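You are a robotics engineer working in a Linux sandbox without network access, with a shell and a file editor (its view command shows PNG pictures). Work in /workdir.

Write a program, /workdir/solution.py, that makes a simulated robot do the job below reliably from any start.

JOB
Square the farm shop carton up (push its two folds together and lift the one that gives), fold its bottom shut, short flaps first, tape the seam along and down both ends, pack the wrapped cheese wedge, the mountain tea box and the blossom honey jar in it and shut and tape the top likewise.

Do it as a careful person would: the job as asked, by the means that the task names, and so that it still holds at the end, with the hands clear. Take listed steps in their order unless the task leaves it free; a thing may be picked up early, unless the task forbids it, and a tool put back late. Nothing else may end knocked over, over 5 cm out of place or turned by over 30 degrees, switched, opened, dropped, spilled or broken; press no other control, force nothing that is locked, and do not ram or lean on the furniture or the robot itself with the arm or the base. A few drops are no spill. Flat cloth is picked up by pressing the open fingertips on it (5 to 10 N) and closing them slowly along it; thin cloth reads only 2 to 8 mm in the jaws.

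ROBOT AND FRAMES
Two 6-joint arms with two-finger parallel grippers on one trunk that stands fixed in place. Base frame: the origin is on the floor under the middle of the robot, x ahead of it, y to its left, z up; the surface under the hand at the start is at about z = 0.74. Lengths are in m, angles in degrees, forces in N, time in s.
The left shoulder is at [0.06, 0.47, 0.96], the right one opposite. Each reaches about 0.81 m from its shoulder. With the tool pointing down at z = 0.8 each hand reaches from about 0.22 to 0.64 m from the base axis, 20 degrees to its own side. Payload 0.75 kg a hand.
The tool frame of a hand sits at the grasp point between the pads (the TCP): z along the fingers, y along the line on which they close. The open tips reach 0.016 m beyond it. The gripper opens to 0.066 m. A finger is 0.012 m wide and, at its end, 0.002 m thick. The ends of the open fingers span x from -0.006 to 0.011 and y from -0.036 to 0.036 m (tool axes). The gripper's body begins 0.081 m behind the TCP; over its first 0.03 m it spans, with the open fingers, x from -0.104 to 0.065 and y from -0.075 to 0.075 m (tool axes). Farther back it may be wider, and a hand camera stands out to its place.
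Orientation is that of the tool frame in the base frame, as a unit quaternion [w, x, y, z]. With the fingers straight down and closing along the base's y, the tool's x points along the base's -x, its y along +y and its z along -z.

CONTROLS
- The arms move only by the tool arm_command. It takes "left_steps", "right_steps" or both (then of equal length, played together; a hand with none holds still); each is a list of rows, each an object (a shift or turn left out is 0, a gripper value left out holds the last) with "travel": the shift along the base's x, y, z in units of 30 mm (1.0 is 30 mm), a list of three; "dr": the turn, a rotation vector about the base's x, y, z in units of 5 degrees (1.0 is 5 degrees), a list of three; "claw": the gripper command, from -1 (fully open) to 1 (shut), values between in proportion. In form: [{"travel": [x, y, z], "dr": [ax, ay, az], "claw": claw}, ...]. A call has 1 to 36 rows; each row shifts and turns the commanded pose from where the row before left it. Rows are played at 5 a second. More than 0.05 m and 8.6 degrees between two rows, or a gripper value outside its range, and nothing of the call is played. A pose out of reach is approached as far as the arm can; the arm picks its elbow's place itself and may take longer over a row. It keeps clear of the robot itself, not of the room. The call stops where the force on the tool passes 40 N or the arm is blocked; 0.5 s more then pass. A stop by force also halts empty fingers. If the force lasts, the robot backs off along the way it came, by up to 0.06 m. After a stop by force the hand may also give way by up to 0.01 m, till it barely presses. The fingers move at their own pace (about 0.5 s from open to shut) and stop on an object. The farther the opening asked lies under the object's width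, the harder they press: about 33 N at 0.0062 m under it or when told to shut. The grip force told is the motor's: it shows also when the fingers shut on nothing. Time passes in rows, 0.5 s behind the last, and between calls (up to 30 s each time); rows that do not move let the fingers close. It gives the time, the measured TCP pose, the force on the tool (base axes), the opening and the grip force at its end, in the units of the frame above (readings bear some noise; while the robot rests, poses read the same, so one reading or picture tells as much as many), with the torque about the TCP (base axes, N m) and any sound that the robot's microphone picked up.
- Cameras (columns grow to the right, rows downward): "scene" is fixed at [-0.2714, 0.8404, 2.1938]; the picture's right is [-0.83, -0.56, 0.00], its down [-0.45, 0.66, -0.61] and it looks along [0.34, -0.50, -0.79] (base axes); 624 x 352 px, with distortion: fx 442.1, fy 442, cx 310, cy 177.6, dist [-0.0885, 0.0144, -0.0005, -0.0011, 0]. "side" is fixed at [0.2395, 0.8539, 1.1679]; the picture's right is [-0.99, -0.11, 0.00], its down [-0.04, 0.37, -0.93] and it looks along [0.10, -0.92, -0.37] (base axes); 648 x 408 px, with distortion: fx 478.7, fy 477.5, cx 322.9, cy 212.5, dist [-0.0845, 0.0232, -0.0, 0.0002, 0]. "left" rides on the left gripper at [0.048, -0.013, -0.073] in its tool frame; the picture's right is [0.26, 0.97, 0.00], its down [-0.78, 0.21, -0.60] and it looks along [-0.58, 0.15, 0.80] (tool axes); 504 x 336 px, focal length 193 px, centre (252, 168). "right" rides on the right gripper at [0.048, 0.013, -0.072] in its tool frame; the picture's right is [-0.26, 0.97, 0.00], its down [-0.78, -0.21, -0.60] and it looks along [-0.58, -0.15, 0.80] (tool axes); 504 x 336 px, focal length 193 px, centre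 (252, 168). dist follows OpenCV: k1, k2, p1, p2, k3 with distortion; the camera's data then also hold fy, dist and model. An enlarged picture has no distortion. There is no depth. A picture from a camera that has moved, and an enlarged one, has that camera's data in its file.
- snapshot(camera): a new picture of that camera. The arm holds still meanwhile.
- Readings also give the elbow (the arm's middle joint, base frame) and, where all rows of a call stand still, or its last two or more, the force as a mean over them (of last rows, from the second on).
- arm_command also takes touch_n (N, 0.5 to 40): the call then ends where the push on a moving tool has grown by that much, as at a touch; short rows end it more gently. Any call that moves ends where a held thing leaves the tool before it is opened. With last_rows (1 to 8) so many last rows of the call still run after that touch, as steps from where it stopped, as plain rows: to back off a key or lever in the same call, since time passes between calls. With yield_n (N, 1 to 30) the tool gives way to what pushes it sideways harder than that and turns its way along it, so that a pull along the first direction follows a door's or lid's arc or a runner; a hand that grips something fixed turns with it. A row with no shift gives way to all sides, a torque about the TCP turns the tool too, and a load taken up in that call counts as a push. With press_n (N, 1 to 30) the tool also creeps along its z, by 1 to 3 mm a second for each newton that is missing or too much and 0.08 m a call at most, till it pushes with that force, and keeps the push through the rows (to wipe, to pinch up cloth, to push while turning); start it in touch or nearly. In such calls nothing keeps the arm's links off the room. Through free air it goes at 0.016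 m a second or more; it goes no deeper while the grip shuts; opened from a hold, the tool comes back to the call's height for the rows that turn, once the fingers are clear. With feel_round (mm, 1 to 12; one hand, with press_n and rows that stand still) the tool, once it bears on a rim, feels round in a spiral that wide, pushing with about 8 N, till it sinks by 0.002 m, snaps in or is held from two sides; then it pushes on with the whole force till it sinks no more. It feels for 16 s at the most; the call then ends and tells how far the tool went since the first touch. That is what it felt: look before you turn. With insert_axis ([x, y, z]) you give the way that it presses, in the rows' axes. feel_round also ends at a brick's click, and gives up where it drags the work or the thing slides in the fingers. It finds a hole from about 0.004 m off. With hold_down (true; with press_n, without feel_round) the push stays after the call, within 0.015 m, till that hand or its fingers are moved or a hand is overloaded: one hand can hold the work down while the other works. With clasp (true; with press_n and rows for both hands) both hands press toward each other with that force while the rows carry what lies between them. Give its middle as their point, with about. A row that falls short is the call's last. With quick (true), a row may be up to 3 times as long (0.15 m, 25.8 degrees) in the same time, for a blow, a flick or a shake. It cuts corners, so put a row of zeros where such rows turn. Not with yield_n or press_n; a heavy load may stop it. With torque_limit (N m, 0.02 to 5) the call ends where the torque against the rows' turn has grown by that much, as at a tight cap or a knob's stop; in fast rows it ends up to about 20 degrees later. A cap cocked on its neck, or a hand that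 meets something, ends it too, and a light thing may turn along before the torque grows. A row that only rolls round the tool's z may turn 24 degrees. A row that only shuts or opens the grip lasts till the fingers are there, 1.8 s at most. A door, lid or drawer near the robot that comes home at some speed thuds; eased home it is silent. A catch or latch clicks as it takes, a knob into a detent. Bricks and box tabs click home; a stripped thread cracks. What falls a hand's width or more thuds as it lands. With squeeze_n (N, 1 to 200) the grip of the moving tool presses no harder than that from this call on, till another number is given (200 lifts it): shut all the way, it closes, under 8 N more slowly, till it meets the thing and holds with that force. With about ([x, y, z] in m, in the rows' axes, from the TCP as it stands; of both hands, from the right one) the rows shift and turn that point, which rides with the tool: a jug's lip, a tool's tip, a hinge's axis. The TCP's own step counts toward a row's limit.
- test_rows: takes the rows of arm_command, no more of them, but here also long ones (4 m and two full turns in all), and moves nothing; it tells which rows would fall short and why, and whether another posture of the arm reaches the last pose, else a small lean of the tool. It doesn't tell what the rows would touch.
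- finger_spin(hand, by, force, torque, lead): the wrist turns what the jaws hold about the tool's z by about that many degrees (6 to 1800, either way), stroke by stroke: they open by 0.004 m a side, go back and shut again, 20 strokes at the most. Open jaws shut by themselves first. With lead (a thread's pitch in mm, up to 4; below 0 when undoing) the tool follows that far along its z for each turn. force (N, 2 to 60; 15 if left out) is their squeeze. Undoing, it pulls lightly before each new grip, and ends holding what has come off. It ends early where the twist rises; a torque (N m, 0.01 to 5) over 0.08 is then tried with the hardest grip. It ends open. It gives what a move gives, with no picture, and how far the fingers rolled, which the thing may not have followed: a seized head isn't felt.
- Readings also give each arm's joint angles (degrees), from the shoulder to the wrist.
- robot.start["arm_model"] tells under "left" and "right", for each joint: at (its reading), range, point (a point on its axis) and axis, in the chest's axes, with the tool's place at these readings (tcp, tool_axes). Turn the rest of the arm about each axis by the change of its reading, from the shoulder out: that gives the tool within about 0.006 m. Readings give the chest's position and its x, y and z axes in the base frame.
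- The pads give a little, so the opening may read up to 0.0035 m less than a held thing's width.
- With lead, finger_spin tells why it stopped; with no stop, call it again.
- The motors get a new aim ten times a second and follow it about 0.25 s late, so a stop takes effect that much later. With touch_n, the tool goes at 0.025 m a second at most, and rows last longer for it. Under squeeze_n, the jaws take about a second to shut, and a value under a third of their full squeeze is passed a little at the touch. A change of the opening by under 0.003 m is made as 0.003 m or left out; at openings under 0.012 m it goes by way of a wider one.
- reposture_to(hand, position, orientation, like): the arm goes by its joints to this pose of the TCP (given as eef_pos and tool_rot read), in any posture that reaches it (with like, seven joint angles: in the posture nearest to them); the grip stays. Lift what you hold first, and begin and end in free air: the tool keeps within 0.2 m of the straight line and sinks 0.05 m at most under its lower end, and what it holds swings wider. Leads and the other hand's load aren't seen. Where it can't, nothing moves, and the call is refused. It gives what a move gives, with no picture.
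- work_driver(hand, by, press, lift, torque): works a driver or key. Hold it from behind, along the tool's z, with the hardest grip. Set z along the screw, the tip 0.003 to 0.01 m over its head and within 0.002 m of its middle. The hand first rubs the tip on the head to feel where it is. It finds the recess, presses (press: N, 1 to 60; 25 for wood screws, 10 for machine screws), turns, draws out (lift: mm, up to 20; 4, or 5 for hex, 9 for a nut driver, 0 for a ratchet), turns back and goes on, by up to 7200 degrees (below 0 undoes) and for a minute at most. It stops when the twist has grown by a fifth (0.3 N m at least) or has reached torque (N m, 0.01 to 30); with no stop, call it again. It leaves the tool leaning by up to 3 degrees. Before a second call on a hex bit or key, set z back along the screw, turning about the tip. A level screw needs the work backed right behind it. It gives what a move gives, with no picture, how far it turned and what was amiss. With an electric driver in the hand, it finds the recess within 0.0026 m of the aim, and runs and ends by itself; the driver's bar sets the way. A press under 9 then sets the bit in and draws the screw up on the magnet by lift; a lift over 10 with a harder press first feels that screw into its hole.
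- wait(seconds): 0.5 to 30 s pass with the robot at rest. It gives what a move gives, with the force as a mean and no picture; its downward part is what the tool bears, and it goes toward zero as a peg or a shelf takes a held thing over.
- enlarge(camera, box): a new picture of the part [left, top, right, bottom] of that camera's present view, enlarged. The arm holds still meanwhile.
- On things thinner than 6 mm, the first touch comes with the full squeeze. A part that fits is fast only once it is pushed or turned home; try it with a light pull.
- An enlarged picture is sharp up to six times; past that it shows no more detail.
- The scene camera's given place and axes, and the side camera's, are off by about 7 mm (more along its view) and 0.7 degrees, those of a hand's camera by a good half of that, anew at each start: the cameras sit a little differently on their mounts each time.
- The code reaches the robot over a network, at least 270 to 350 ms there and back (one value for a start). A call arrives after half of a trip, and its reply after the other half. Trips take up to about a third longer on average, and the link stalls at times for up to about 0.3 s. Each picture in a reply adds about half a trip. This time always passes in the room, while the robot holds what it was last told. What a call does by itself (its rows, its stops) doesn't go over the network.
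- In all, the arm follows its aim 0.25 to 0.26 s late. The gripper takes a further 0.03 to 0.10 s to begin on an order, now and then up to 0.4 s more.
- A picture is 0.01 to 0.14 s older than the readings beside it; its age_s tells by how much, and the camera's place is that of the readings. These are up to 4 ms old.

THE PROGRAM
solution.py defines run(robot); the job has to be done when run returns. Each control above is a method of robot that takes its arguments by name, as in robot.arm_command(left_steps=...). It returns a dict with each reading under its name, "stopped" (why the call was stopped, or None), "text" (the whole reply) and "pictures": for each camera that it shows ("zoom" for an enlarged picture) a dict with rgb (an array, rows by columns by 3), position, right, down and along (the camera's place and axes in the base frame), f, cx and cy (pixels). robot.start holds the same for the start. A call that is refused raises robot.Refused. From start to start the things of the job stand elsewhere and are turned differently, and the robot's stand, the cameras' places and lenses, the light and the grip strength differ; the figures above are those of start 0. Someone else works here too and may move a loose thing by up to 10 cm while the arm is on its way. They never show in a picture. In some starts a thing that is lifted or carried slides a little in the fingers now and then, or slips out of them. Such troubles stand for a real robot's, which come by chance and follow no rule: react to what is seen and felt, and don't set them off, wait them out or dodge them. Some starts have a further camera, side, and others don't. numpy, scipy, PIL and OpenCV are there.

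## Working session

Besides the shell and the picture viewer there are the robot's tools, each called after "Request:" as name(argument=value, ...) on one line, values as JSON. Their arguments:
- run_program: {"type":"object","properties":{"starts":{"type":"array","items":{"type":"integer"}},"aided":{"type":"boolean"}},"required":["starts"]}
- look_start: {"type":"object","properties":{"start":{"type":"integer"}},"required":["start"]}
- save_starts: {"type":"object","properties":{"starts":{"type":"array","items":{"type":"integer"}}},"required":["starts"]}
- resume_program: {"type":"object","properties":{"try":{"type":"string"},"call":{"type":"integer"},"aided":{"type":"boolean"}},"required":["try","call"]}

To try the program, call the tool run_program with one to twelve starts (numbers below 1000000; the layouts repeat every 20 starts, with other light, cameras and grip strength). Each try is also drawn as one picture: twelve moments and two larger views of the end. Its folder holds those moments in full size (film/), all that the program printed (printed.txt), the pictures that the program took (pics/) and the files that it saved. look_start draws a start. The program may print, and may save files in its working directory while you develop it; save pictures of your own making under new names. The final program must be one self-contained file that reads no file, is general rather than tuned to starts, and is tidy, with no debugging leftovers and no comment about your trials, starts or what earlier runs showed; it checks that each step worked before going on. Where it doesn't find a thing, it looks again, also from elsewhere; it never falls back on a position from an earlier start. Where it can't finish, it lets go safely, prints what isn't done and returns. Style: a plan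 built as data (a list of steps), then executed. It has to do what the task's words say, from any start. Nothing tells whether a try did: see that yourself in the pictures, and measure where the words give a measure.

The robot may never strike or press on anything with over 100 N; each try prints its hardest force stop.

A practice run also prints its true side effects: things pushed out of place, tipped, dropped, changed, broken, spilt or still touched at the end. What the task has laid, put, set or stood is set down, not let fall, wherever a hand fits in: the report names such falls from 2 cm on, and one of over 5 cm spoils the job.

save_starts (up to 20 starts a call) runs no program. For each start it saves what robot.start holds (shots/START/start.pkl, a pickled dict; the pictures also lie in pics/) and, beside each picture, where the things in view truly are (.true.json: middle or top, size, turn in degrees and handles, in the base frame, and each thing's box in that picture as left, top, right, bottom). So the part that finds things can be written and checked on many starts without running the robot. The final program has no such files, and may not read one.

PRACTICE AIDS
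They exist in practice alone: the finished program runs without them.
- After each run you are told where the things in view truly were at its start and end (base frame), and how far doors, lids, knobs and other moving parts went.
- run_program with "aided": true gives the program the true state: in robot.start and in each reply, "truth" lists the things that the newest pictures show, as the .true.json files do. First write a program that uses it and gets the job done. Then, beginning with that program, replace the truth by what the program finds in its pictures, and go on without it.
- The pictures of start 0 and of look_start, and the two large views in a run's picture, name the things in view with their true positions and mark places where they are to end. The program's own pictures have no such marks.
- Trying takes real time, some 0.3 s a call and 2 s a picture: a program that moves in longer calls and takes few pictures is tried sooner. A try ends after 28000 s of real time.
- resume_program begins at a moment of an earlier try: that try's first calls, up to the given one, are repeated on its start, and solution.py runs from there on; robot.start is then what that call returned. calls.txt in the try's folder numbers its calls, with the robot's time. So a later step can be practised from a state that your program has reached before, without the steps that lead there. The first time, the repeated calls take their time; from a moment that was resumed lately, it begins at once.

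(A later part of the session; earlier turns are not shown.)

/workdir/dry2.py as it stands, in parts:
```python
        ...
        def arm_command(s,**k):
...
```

```bash
cd /workdir; cat > lg.sh <<'E'
#!/bin/bash
# lg.sh RUN_start STEP_FROM [STEP_TO] [grep -v pattern]
f=$(ls -d runs/$1)/log.txt; awk -v a=$2 -v b=${3:-$2} '/^== /{k=$2} k>=a&&k<=b' $f | grep -v "${4:-^zzzz}" | grep -v '^  File\|^    [a-z]\|^Trace\|^ *[~^]' | sed 's/  */ /g; s/\[ /[/g; s/ \]/]/g; s/\b0\././g' | cut -c1-${W:-200}
E
chmod +x lg.sh; for s in 10 3 8 14; do grep -A1 ' cal ' runs/049_start$s/log.txt; done; ./lg.sh 049_start3 2; ./lg.sh 049_start8 2;  ./lg.sh 049_start10 1 | head -24
```

```text
   cal [ 0.379 -0.194  0.425] support 0.92 [0.9 0.8 0.9 0.8 0.9 0.8 0.9 0.9 0.9 0.8 0.9 0.8 0.9 0.9 0.9 0.8 0.8 0.9] 
     [-0.1  0.   0.2  2.   0.2 -0. ] [-0.8 -0.   0.   4.1 -2.1  1.7]
   cal [  0.37   -0.276 -12.709] support 0.91 [0.9 0.9 0.9 0.9 0.9 0.9 0.8 0.9 0.8 0.8 0.9 0.8 0.8 0.7 0.8 0.9 0.9 0.8] 
     [ 0.1  0.1 -0.4  0.5  1.7 -1.2] [-0.1 -0.1 -0.1  0.9  0.1 -3. ]
   cal [  0.319  -0.318 -37.505] support 0.91 [0.9 0.8 0.9 0.9 0.8 0.9 0.7 0.9 0.8 0.8 0.9 0.9 0.8 0.8 0.8 0.8 0.8 0.8] 
     [ 0.3 -0.1  0.2 -0.2 -1.7  2.3] [ 1.5  0.  -0.2 -4.3 -2.1  1.7]
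   cal [ 0.474 -0.338  5.558] support 0.93 [0.8 0.9 0.9 0.9 0.9 0.8 0.9 0.9 0.9 0.9 0.9 0.9 0.8 0.9 0.8 0.9 0.9 0.9] 
     [ 1.   0.1  0.  -1.6  2.3  1.3] [ 2.9  0.2 -0.  -7.5 -0.5  0.9]
== 2 slide the flat carton between the arms (call 115)
 c116 TEXT stopped in row 17 (right hand): the force on the tool passed its limit at 80 N (the readings are from after the stop); the commanded pose is now the measured one stops so far: 1, the hardes
 c116 l [.299 .418 1.066] e [. . .] [. . .] F [-1 0 -1] w .0655 q [-8 -24 112 -6 87 4]
 c116 r [.235 -.139 .781] e [. . .] [. . .] F [1 1 3] w .0 q [36 34 134 101 58 -65]
<run_path>.Failed: an arm was stopped on its way

== 2 slide the flat carton between the arms (call 94)
 c95 TEXT stopped in row 23 (right hand): the force on the tool passed its limit at 87 N (the readings are from after the stop); the commanded pose is now the measured one stops so far: 1, the hardest
 c95 l [.3 .421 1.066] e [. . .] [. . .] F [-1 0 1] w .0658 q [-11 -22 110 0 92 -4]
 c95 r [.353 -.222 .769] e [. . .] [. . .] F [1 0 4] w .0 q [17 31 130 98 48 27]
<run_path>.Failed: an arm was stopped on its way

== 1 set the goods aside (call 48)
 c49 l [.355 .302 1.071] e [2.2 1.4 .9] [-.5 -.1 -.3] F [-8 3 -4] w .066 q [-22 -7 96 -16 86 11]
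 search c50 cheese wedge [.377 .281 -152.822] true ([.377, .276, .76], -153.0, 0)
 search c50 tea box [.528 .115 9.314] true ([.527, .107, .76], -171.0, 0)
 search c50 honey jar [.384 .116 -.168] true ([.384, .109, .771], -175.0, 0)
 c51 l [.405 .298 .891] e [-1.6 .7 -.7] [.7 .7 .1] F [0 -1 2] w .066 q [-21 19 98 -13 74 136]
 search c52 cheese wedge None true ([.377, .276, .76], -153.0, 0)
 c53 l [.354 .297 1.072] e [1. -2.9 1.6] [-.7 -.1 -.2] F [8 -3 5] w .066 q [-22 -7 96 -16 86 10]
 search c54 cheese wedge [.377 .281 -152.838] true ([.377, .276, .76], -153.0, 0)
 c55 l [.404 .297 .891] e [-2.3 .6 -.9] [.5 .2 -.2] F [-1 0 2] w .066 q [-21 19 98 -13 73 136]
 search c56 cheese wedge None true ([.377, .276, .76], -153.0, 0)
 c57 l [.354 .299 1.07] e [1.1 -1.7 -.5] [-.7 -.1 .1] F [9 -3 3] w .066 q [-22 -7 97 -16 86 10]
 search c58 cheese wedge [.376 .281 -152.805] true ([.377, .276, .76], -153.0, 0)
 c59 l [.405 .299 .89] e [-1.7 2.6 -1.4] [.8 .7 -.] F [-3 2 2] w .066 q [-21 19 98 -13 74 136]
 search c60 cheese wedge None true ([.377, .276, .76], -153.0, 0)
 c61 l [.353 .299 1.071] e [.6 -1.7 .6] [-.6 -.3 .2] F [8 -3 4] w .066 q [-22 -7 97 -16 86 10]
 search c62 cheese wedge [.376 .281 -152.845] true ([.377, .276, .76], -153.0, 0)
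 c63 l [.408 .3 .891] e [1. 3.7 -.4] [.8 .2 .] F [-5 1 1] w .066 q [-21 19 98 -13 73 136]
 search c64 cheese wedge None true ([.377, .276, .76], -153.0, 0)
 c65 l [.354 .298 1.072] e [1.4 -1.8 1.1] [-.7 -.2 .] F [9 -3 4] w .066 q [-22 -7 96 -16 86 10]
 search c66 cheese wedge [.377 .281 -152.803] true ([.377, .276, .76], -153.0, 0)
 c67 l [.404 .298 .894] e [-2.3 1.6 2.4] [.5 .1 -.1] F [0 0 3] w .066 q [-21 18 98 -13 73 136]
 search c68 cheese wedge None true ([.377, .276, .76], -153.0, 0)
 c69 l [.354 .299 1.071] e [1.4 -1.5 .7] [-.8 -.4 -.1] F [9 -3 4] w .066 q [-22 -7 97 -16 86 10]
```

```bash
cd /workdir; ./lg.sh 049_start3 0 1 | tail -62 | cut -c1-130; grep -n 'TEXT' runs/049_start3/log.txt | cut -c1-400; tail -2 runs/049_start3/calls.txt | cut -c1-600
```

```text
 search c51 cheese wedge [.379 .009 -58.597] true ([.381, .008, .76], -59.0, 0)
 c52 l [.365 .032 .825] e [-2. 2.5 -2.8] [.2 -.3 -.2] F [-2 3 2] w .0661 q [-55 35 85 -1 43 6]
 search c53 cheese wedge [.379 .009 -58.617] true ([.381, .008, .76], -59.0, 0)
 c54 l [.37 .022 .8] e [-.6 -.7 1.] [-.1 -.1 -.3] F [-6 9 3] w .0661 q [-55 40 83 -2 41 6]
 c55 l [.375 .017 .77] e [-. .8 -.3] [-. -. -.2] F [-6 9 2] w .0661 q [-55 44 81 -2 39 6]
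 c57 l [.36 .038 .883] e [-1.1 -.3 -8.4] [.6 .3 -.3] F [8 -11 -5] w .0419 q [-55 29 84 -2 52 6]
 c58 l [.542 .258 .89] e [.8 2.7 -1.4] [.1 .1 .5] F [-8 4 -2] w .0419 q [-26 29 82 8 54 -29]
 c59 l [.567 .254 .796] e [-.5 -1.2 1.2] [-.1 . -.3] F [-11 4 2] w .0419 q [-25 42 79 8 44 -29]
 c60 l [.568 .256 .77] e [1.4 1. .2] [-.2 .1 .3] F [-3 0 1] w .0419 q [-25 45 79 8 42 -30]
 c62 l [.541 .254 .886] e [-.2 -.9 -5.9] [.1 1. -.1] F [1 0 -6] w .0661 q [-27 30 81 7 55 -29]
 search c63 cheese wedge [.576 .256 .494] true ([.579, .254, .76], .0, 0)
 c64 l [.489 .037 .913] e [-1.2 -1.5 1.8] [-.3 -.4 .] F [-14 12 -3] w .0661 q [-44 46 47 -5 70 18]
 search c65 honey jar [.501 .015 .162] true ([.504, .011, .771], -97.0, 0)
 c66 l [.493 .028 .848] e [-.9 .2 .] [.1 -.1 -.3] F [0 1 4] w .0661 q [-44 52 49 -5 63 18]
 search c67 honey jar [.501 .015 .433] true ([.504, .011, .771], -97.0, 0)
 c68 l [.498 .022 .821] e [1.1 -.3 2.4] [-.4 -.3 .4] F [-13 13 1] w .0661 q [-44 56 47 -5 61 18]
 c69 l [.503 .014 .792] e [1.4 -.8 1.5] [-.2 -.1 .2] F [-11 11 3] w .0661 q [-45 61 42 -5 61 18]
 c71 l [.489 .04 .9] e [.4 2.4 -11.9] [.9 .8 .1] F [10 -10 -4] w .043 q [-44 47 47 -5 70 18]
 c72 l [.233 .215 .911] e [.3 2.4 -.9] [.6 -.2 .] F [6 -8 -3] w .043 q [-61 -10 132 11 44 -37]
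 c73 l [.254 .203 .818] e [-1.3 2.9 3.3] [. -.1 -.3] F [0 0 2] w .043 q [-58 7 135 16 24 -41]
 c74 l [.257 .2 .792] e [1.9 .4 2.] [-.1 -.1 .] F [-2 0 12] w .043 q [-58 13 135 20 19 -46]
 c76 l [.235 .21 .913] e [2.8 -3.4 1.3] [-.1 .1 .1] F [1 -1 -6] w .0661 q [-61 -9 131 10 44 -36]
 search c77 honey jar [.257 .201 29.907] true ([.26, .2, .771], -67.0, 0)
 c78 l [.235 .21 .914] e [-64.6 -210.3 -145.6] [-5.4 -14.2 -19.7] F [4 -6 -4] w .0661 q [-61 -9 131 10 44 -36]
 c78 r [.129 -.393 .998] e [-171.4 27.1 -62.3] [47. 29.7 -15.2] F [5 -2 0] w .0661 q [-28 -34 149 31 110 -21]
 c79 l [.525 -.086 .769] e [-80.8 -147.8 -68.9] [.8 -11.3 -14.7] F [-13 16 5] w .0153 q [-52 70 37 13 29 -6]
 c80 l [.525 -.086 .764] e [-11.3 -107.5 -83.3] [.6 -11.7 -14.5] F [4 -5 2] w .0153 q [-52 70 38 14 28 -6]
 c81 l [.285 .316 .963] e [-14.7 -104.4 -96.7] [-3.4 -7.2 -16.9] F [7 -5 0] w .0655 q [-34 -18 128 0 61 -6]
 c82 l [.339 .194 .974] e [-13.8 -105.4 -96.9] [-6.8 -9. -14.8] F [-6 5 -2] w .0655 q [-37 -1 111 -18 55 20]
 search c83 tea box [.606 .06 54.687] true ([.609, .056, .76], 54.0, 0)
 c84 l [.285 .318 .963] e [-14.6 -102.1 -97.4] [-3. -7.1 -16.4] F [6 -4 0] w .0655 q [-34 -18 128 0 61 -7]
 c84 r [.126 -.392 .998] e [-173.8 27.8 -62.3] [47.2 30. -15.3] F [3 1 -1] w .0661 q [-29 -34 150 31 110 -21]
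 c85 l [.588 -.03 .783] e [-16.2 -91.7 -54.9] [1.8 -10.2 -14.3] F [-15 15 4] w .0149 q [-44 70 34 2 33 10]
 c86 l [.587 -.03 .775] e [52.7 -51.4 -72.4] [1.7 -10.4 -14.4] F [5 -3 2] w .0149 q [-44 70 35 3 31 9]
 c87 l [.35 .374 .974] e [49.6 -46.1 -86.4] [-2.7 -5.2 -16.6] F [4 -1 -1] w .0659 q [-17 -12 120 -3 65 12]
 c88 l [.407 .252 .985] e [53.9 -48.1 -85.6] [-5.2 -7.9 -14.7] F [-7 4 -2] w .0659 q [-24 4 101 -18 64 30]
 search c89 tea box [.619 .099 58.796] true ([.621, .094, .76], 58.0, 0)
 c90 l [.351 .374 .972] e [50.9 -46. -88.] [-2.4 -5.2 -16.3] F [8 -3 1] w .0659 q [-17 -11 120 -2 65 11]
 c90 r [.126 -.392 .997] e [-174. 27.9 -62.8] [47.2 30. -15.3] F [0 1 1] w .0661 q [-29 -34 150 31 110 -21]
 c91 l [.654 .112 .855] e [34.4 13.9 17.] [2.6 -5.1 -11.6] F [-20 12 5] w .0151 q [-30 68 19 -3 64 18]
 c92 l [.559 .167 .853] e [35.1 13.1 4.7] [2.8 -3.9 -11.6] F [3 -2 -6] w .0151 q [-30 36 80 -5 35 20]
 c93 l [.336 .432 1.073] e [35.9 11.6 13.] [-1.4 -2.3 -12.2] F [8 -1 3] w .0659 q [-7 -17 105 -2 88 17]
 c94 l [.372 .307 1.077] e [19.2 7.6 6.] [-1. -3.7 -5.6] F [-7 2 -4] w .0659 q [-20 -6 95 -14 84 20]
 search c95 tea box [.527 .149 61.54] true ([.529, .146, .76], 61.0, 0)
 c96 l [.519 .146 .922] e [3.7 19.8 30.5] [2.6 7.9 -12.3] F [-6 5 0] w .0659 q [-40 62 15 13 109 -83]
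 search c97 tea box [.53 .148 61.573] true ([.529, .146, .76], 61.0, 0)
 c98 l [.524 .148 .83] e [1.6 14.3 2.2] [2.9 4.7 -6.1] F [15 -12 0] w .0659 q [-40 59 39 14 88 -94]
 search c99 tea box None true ([.529, .146, .76], 61.0, 0)
 c100 l [.354 .304 1.083] e [.9 3.7 11.6] [-.9 -8.5 -3.] F [9 -3 4] w .0659 q [-23 -12 100 -12 79 15]
 search c101 tea box [.528 .149 61.546] true ([.529, .146, .76], 61.0, 0)
 c102 l [.515 .13 .897] e [-.5 4. 5.6] [.7 5.2 -1.4] F [-8 7 0] w .0659 q [-41 64 16 12 106 -96]
 search c103 tea box [.529 .148 61.689] true ([.529, .146, .76], 61.0, 0)
 c104 l [.522 .139 .816] e [.1 5. -11.8] [1.6 3.7 -.8] F [14 -12 -2] w .0659 q [-40 61 37 13 87 -100]
 search c105 tea box [.528 .148 62.925] true ([.529, .146, .76], 61.0, 0)
 c106 l [.522 .144 .79] e [-2.6 3. -8.7] [1.6 2.3 -.7] F [16 -15 -4] w .0659 q [-40 61 43 14 81 -103]
 c107 l [.527 .15 .772] e [-1. 1.7 1.7] [.3 .4 -.1] F [10 -9 -2] w .0659 q [-40 60 48 14 75 -105]
 c109 l [.518 .121 .906] e [2. -3.7 13.9] [-.1 -.9 -.3] F [-15 13 -3] w .0506 q [-42 58 27 15 97 -102]
 c110 l [.551 .157 .897] e [1.8 -3.1 5.9] [3.7 -4. .6] F [15 -13 -2] w .0506 q [-38 41 61 15 64 -41]
 c111 l [.576 .158 .807] e [1.1 -2. 11.9] [.9 -3.1 -.2] F [-13 8 3] w .0506 q [-35 51 60 13 54 -39]
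 c112 l [.577 .16 .777] e [1.5 -.3 6.7] [.3 -1.8 -.2] F [-1 0 4] w .0506 q [-34 54 60 11 52 -39]
 c114 l [.548 .161 .886] e [-1.4 .6 -6.] [1. -1. -.4] F [1 -1 -6] w .0655 q [-36 41 63 11 63 -38]
 search c115 tea box [.577 .16 -.757] true ([.579, .158, .76], -1.0, 0)
98:   c116 TEXT stopped in row 17 (right hand): the force on the tool passed its limit at 80 N (the readings are from after the stop); the commanded pose is now the measured one stops so far: 1, the hardest at 80 N stopped in row 17 (right hand): the force on the tool passed its limit at 80 N (the readings are from after the stop); the commanded pose is now the measured one
115 296.6 s snapshot
116 301.1 s arm_command
```

```bash
cd /workdir; ./lg.sh 049_start3 0 | grep ' r \[' | cut -c1-130;  ./lg.sh 049_start8 0 | grep ' r \[' | tail -4| cut -c1-130; ./lg.sh 049_start8 1 | grep -v search | cut -c1-110 | head -8; sed -n 76,80p runs/049_start3/calls.txt
```

```text
 c1 r [.299 -.419 1.06] e [-1. .6 .1] [.2 .2 -.] F [6 2 3] w .0661 q [12 -22 112 0 90 2]
 c2 r [.313 -.364 1.065] e [2.1 -.7 .5] [.1 .1 -.3] F [-5 -1 -1] w .0661 q [7 -17 110 22 89 4]
 c4 r [.317 -.416 1.008] e [-.1 .5 -2.] [.2 .3 -.2] F [0 1 3] w .0661 q [-4 -15 119 21 83 -11]
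 c6 r [.246 -.444 .978] e [-1.3 -.4 1.7] [-.1 -.2 .5] F [3 -1 3] w .0661 q [-26 -50 152 35 65 -153]
 c9 r [.235 -.445 .97] e [-.4 1.4 1.1] [-24. -16.1 30.1] F [2 -3 1] w .0661 q [-41 -53 157 44 72 121]
 c11 r [.235 -.445 .97] e [-15.8 -122.9 38.3] [49.6 22.3 -71.] F [2 -3 1] w .0661 q [-41 -53 157 44 72 121]
 c13 r [.241 -.39 .986] e [1.6 -243.3 13.6] [61.8 -2. -74.3] F [-4 -2 -3] w .0661 q [10 -49 147 16 58 175]
 c15 r [.278 -.411 .993] e [-185.5 -31.9 -98.5] [-. -15.3 -31.8] F [-3 0 -3] w .0661 q [0 -38 140 20 61 175]
 c18 r [.247 -.475 1.076] e [-186.4 -33.6 -90.2] [-18.3 3.1 -23.3] F [4 0 5] w .0661 q [4 -32 117 -5 96 -122]
 c20 r [.145 -.137 .868] e [-178.5 -37.3 -94.8] [7. -21.7 -7.6] F [0 -8 2] w .0661 q [91 28 99 -27 87 -99]
 c22 r [.097 -.279 .874] e [-137.8 19.7 -50.3] [-1.6 -19.8 -30.5] F [-2 4 -2] w .0661 q [117 14 137 -37 82 -40]
 c25 r [.166 -.401 1.01] e [-134.2 19.3 -49.8] [38.9 28.2 -15.7] F [6 -2 1] w .0661 q [-20 -29 140 32 106 -14]
 c18 r [.466 -.332 1.094] e [1.7 1.3 -.8] [-.1 . .1] F [2 0 -4] w .0661 q [13 16 63 14 103 -163]
 c20 r [.233 -.077 .942] e [-4.6 -3. .1] [-1. -.2 -.] F [-1 -4 1] w .0661 q [83 41 67 -41 112 -72]
 c24 r [.219 -.418 .969] e [-5.4 5.5 10.1] [-8.5 -3.2 19.6] F [4 -5 5] w .0661 q [-42 -47 157 47 82 108]
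 c27 r [.263 -.399 1.] e [-36.8 21.1 -59.6] [22.7 39.6 -114.2] F [-5 1 -2] w .0661 q [-14 -25 134 37 84 86]
== 1 set the goods aside (call 47)
 c48 l [.355 .299 1.071] e [2.2 -.4 -.7] [-.2 .4 -.1] F [-6 4 -4] w .0661 q [-22 -6 96 -13 89 8]
 c50 l [.308 .244 1.062] e [.7 .5 -.1] [-.2 -.3 -.1] F [7 -4 3] w .0661 q [-30 -19 113 -23 67 7]
 c52 l [.404 .023 .892] e [-2. .2 .5] [.2 .1 -.2] F [-9 10 0] w .0661 q [-49 39 63 -12 70 50]
 c54 l [.404 .014 .829] e [-1.2 .9 1.3] [-. .2 .1] F [1 0 4] w .0661 q [-49 45 66 -13 62 52]
 c56 l [.404 .004 .8] e [.8 -.9 .5] [-. .2 .] F [-8 10 3] w .0661 q [-50 49 64 -13 59 52]
 c57 l [.403 -.004 .772] e [.7 -1. 1.8] [-.4 -.5 -.2] F [-9 11 3] w .0661 q [-51 53 63 -13 56 52]
 c59 l [.407 .025 .882] e [.6 2.4 -9.7] [.9 .7 .] F [3 -2 -8] w .042 q [-48 40 63 -12 70 51]
76 198.2 s arm_command
77 198.5 s snapshot
78 199.8 s arm_command
79 203.5 s arm_command
80 204.8 s arm_command
```

```bash
cd /workdir; cat > solution.py <<'E'
def run(robot):
    import re
    f=lambda r: print({k:v for k,v in r.items() if not k.startswith(('left_','right_','chest','pictures','arm_model','text','truth'))}, re.sub(r'(left_|right_|chest ).*\n','',r['text']+'\n'),'\n-----')
    f(robot.start)
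    f(robot.arm_command(left_steps=[{'travel':[1.5,0,0]}]*14))
    f(robot.arm_command(left_steps=[{'travel':[-1,0,0]}]*3))
E
grep -h -B1 -A1 'TEXT' runs/04[67]_start10/log.txt | cut -c1-400 | head
```

```text
  CARTON c385 [ 0.358 -0.003  0.792] X [ 0.95 -0.3  -0.  ] Z [0. 0. 1.] th 92.1 bbf=90 btf=-33 fbf=90 ftf=41 lbf=90 ltf=106 rbf=90 rtf=106
TEXT clock: 792.4 left_eef_pos: [0.3689, 0.0307, 0.8276] left_tool_rot: [-0.018, -0.599, 0.801, 0.0] left_wrist_force: [-4.2, 6.4, 3.3] left_moment: [-0.06, 0.06, -0.01] left_grip_width: 0.0651 left_finger_force: 0.0 left_joint angles: [54.1, 45.1, 0.0, 64.9, 2.3, 69.9, 126.9] left_elbow: [0.2089, 0.2641
 c386 r [ 0.351 -0.032  0.89 ] e [ 3.1  1.2 10.2] [ 0.5 -0.4  0.3] F [-4. -5.  6.] w 0.04 q [ 53  21 102  24  27 -45]
  CARTON c387 [ 0.358 -0.003  0.792] X [ 0.95 -0.3  -0.  ] Z [0. 0. 1.] th 92.1 bbf=90 btf=-33 fbf=90 ftf=55 lbf=90 ltf=106 rbf=90 rtf=106
TEXT clock: 793.9 left_eef_pos: [0.3687, 0.0309, 0.8276] left_tool_rot: [-0.018, -0.599, 0.801, 0.0] left_wrist_force: [-3.7, 6.1, 2.5] left_moment: [-0.01, 0.0, -0.03] left_grip_width: 0.0651 left_finger_force: 0.1 left_joint angles: [54.1, 45.1, 0.0, 64.9, 2.3, 69.9, 126.9] left_elbow: [0.2089, 0.2641,
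 c388 r [ 0.351 -0.032  0.89 ] e [ 2.3 -1.3 29.6] [ 0.6 -0.3  0.3] F [-2. -5.  6.] w 0.0402 q [ 53  21 102  25  27 -46]
--
LIMIT left [ -19.026   28.01   122.828 -176.1      8.854  176.914]
TEXT clock: 94.4 left_eef_pos: [0.577, 0.3033, 0.7991] left_tool_rot: [0.345, 0.137, 0.927, -0.058] left_wrist_force: [10.0, 0.9, 3.8] left_moment: [-0.01, -0.22, 0.01] left_grip_width: 0.0199 left_finger_force: 0.1 left_joint angles: [17.9, 33.6, 0.0, 105.4, 28.9, 0.0, -27.8] left_elbow: [0.2649, 0.4041
 c22 l [0.574 0.299 0.798] e [ 77.5 -18.7  20.5] [-0.5 -2.6  0.9] F [10.  1.  4.] w 0.0199 q [-18  34 105 -29   0  28]
```

Request:
resume_program(try="049_start3", call=9)

```text
start 3: the program ran to its end; ended at 35 s after 2 calls; force stops 0; side effects: none; picture: runs/050_start3/film.png
truly, at the start (base frame, m): wrapped cheese wedge middle [0.381, 0.008, 0.76], turned -59.0 degrees; farm shop carton inside top [0.343, -0.194, 0.818], turned -103.0 degrees; mountain tea box middle [0.609, 0.056, 0.76], turned 54.0 degrees; blossom honey jar middle [0.504, 0.011, 0.771], turned -97.0 degrees; farm shop carton left wall middle [0.395, -0.17, 0.748], turned to 2.0 degrees (shut 90.0, open 0.0); farm shop carton left bottom flap middle [0.312, -0.151, 0.748], turned to 0.0 degrees (shut 90.0, open 0.0); farm shop carton front bottom flap middle [0.3, -0.184, 0.742], turned to 0.0 degrees (shut 90.0, open 0.0); farm shop carton back wall middle [0.353, -0.35, 0.751], turned to 178.0 degrees (shut 90.0, open 0.0); farm shop carton back bottom flap middle [0.266, -0.33, 0.751], turned to 0.0 degrees (shut 90.0, open 0.0); farm shop carton left top flap middle [0.477, -0.189, 0.748], turned to 0.0 degrees (shut 90.0, open 0.0); farm shop carton front top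 flap middle [0.473, -0.224, 0.742], turned to 0.0 degrees (shut 90.0, open 0.0); farm shop carton right wall middle [0.345, -0.385, 0.744], turned to 2.0 degrees (shut 90.0, open 0.0); farm shop carton back top flap middle [0.439, -0.37, 0.751], turned to 0.0 degrees (shut 90.0, open 0.0); farm shop carton right bottom flap middle [0.262, -0.365, 0.744], turned to -0.0 degrees (shut 90.0, open 0.0); farm shop carton right top flap middle [0.428, -0.404, 0.744], turned to -0.0 degrees (shut 90.0, open 0.0); leaflet middle [0.691, -0.281, 0.873], turned -90.0 degrees
truly, at the end (base frame, m): wrapped cheese wedge middle [0.381, 0.008, 0.76], turned -59.0 degrees; farm shop carton inside top [0.343, -0.194, 0.818], turned -103.0 degrees; mountain tea box middle [0.609, 0.056, 0.76], turned 54.0 degrees; blossom honey jar middle [0.504, 0.011, 0.771], turned -97.0 degrees; farm shop carton right bottom flap middle [0.262, -0.365, 0.744], turned to -0.0 degrees (shut 90.0, open 0.0); farm shop carton back bottom flap middle [0.266, -0.33, 0.751], turned to 0.0 degrees (shut 90.0, open 0.0); farm shop carton right wall middle [0.345, -0.385, 0.744], turned to 2.0 degrees (shut 90.0, open 0.0); farm shop carton back wall middle [0.353, -0.35, 0.751], turned to 178.0 degrees (shut 90.0, open 0.0); farm shop carton right top flap middle [0.428, -0.404, 0.744], turned to -0.0 degrees (shut 90.0, open 0.0); farm shop carton back top flap middle [0.439, -0.37, 0.751], turned to 0.0 degrees (shut 90.0, open 0.0); red tape gun middle [0.391, -0.624, 0.769], turned 11.0 degrees; farm shop carton front bottom flap middle [0.3, -0.184, 0.742], turned to 0.0 degrees (shut 90.0, open 0.0); farm shop carton left bottom flap middle [0.312, -0.151, 0.748], turned to 0.0 degrees (shut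 90.0, open 0.0); farm shop carton left wall middle [0.395, -0.17, 0.748], turned to 2.0 degrees (shut 90.0, open 0.0); farm shop carton front top flap middle [0.473, -0.224, 0.742], turned to 0.0 degrees (shut 90.0, open 0.0); farm shop carton left top flap middle [0.477, -0.189, 0.748], turned to 0.0 degrees (shut 90.0, open 0.0)
truly, parts that move: farm shop carton left wall turns from 90 (shut) to 0 (open) degrees: 2 at the start, 2 to 2 on the way, 2 at the end; farm shop carton left bottom flap turns from 90 (shut) to 0 (open) degrees: 0 at the start, 0 to 0 on the way, 0 at the end; farm shop carton front bottom flap turns from 90 (shut) to 0 (open) degrees: 0 at the start, 0 to 0 on the way, 0 at the end; farm shop carton back wall turns from 90 (shut) to 0 (open) degrees: 178 at the start, 178 to 178 on the way, 178 at the end; farm shop carton back bottom flap turns from 90 (shut) to 0 (open) degrees: 0 at the start, 0 to 0 on the way, 0 at the end; farm shop carton left top flap turns from 90 (shut) to 0 (open) degrees: 0 at the start, 0 to 0 on the way, 0 at the end; farm shop carton front top flap turns from 90 (shut) to 0 (open) degrees: 0 at the start, 0 to 0 on the way, 0 at the end; farm shop carton right wall turns from 90 (shut) to 0 (open) degrees: 2 at the start, 2 to 2 on the way, 2 at the end
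{'stopped': None, 'clock': 31.1, 'right hand out of reach, approached as far as the arm can': "row 21 (row 21: the arm would meet the robot's body; short by 0.001 m and 5.0 degrees)", "right joints allow a turn about the tool's z of": [0.0, -290.0]} clock: 31.1
right hand out of reach, approached as far as the arm can: row 21 (row 21: the arm would meet the robot's body; short by 0.001 m and 5.0 degrees)
right joints allow a turn about the tool's z of: [0.0, -290.0]
 
-----
{'stopped': None, 'clock': 33.4, 'left hand out of reach, approached as far as the arm can': 'row 7 (row 7: the arm is stretched; short by 0.03 m and 0.0 degrees)', "left joints allow a turn about the tool's z of": [170.0, -180.0]} clock: 33.4
left hand out of reach, approached as far as the arm can: row 7 (row 7: the arm is stretched; short by 0.03 m and 0.0 degrees)
left joints allow a turn about the tool's z of: [170.0, -180.0]
 
-----
{'stopped': None, 'clock': 35.0, "left joints allow a turn about the tool's z of": [170.0, -170.0]} clock: 35.0
left joints allow a turn about the tool's z of: [170.0, -170.0]
 
-----
```

```bash
cd /workdir; ls; wc -l src/*
```

```text
build.py
cal1.py
cal2.py
clr.py
dev.py
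dry.py
dry2.py
grid.py
kp.py
lg.sh
lst.py
lst2.py
mk.py
mos.py
pics
plot.py
reach.py
runs
shots
solution.py
src
start0
t1.py
t2.py
t3.py
t4.py
t5.py
t6.py
t7.py
t8.py
t9.py
v
vd.py
x
  197 src/a_geom.py
  210 src/b_arms.py
  351 src/c_vision.py
  109 src/d1_find.py
  166 src/d2_goods.py
  155 src/d3_carton.py
  159 src/d4_flaps.py
  128 src/d5_tape.py
   43 src/e_plan.py
  107 src/z_dev.py
 1625 total
```

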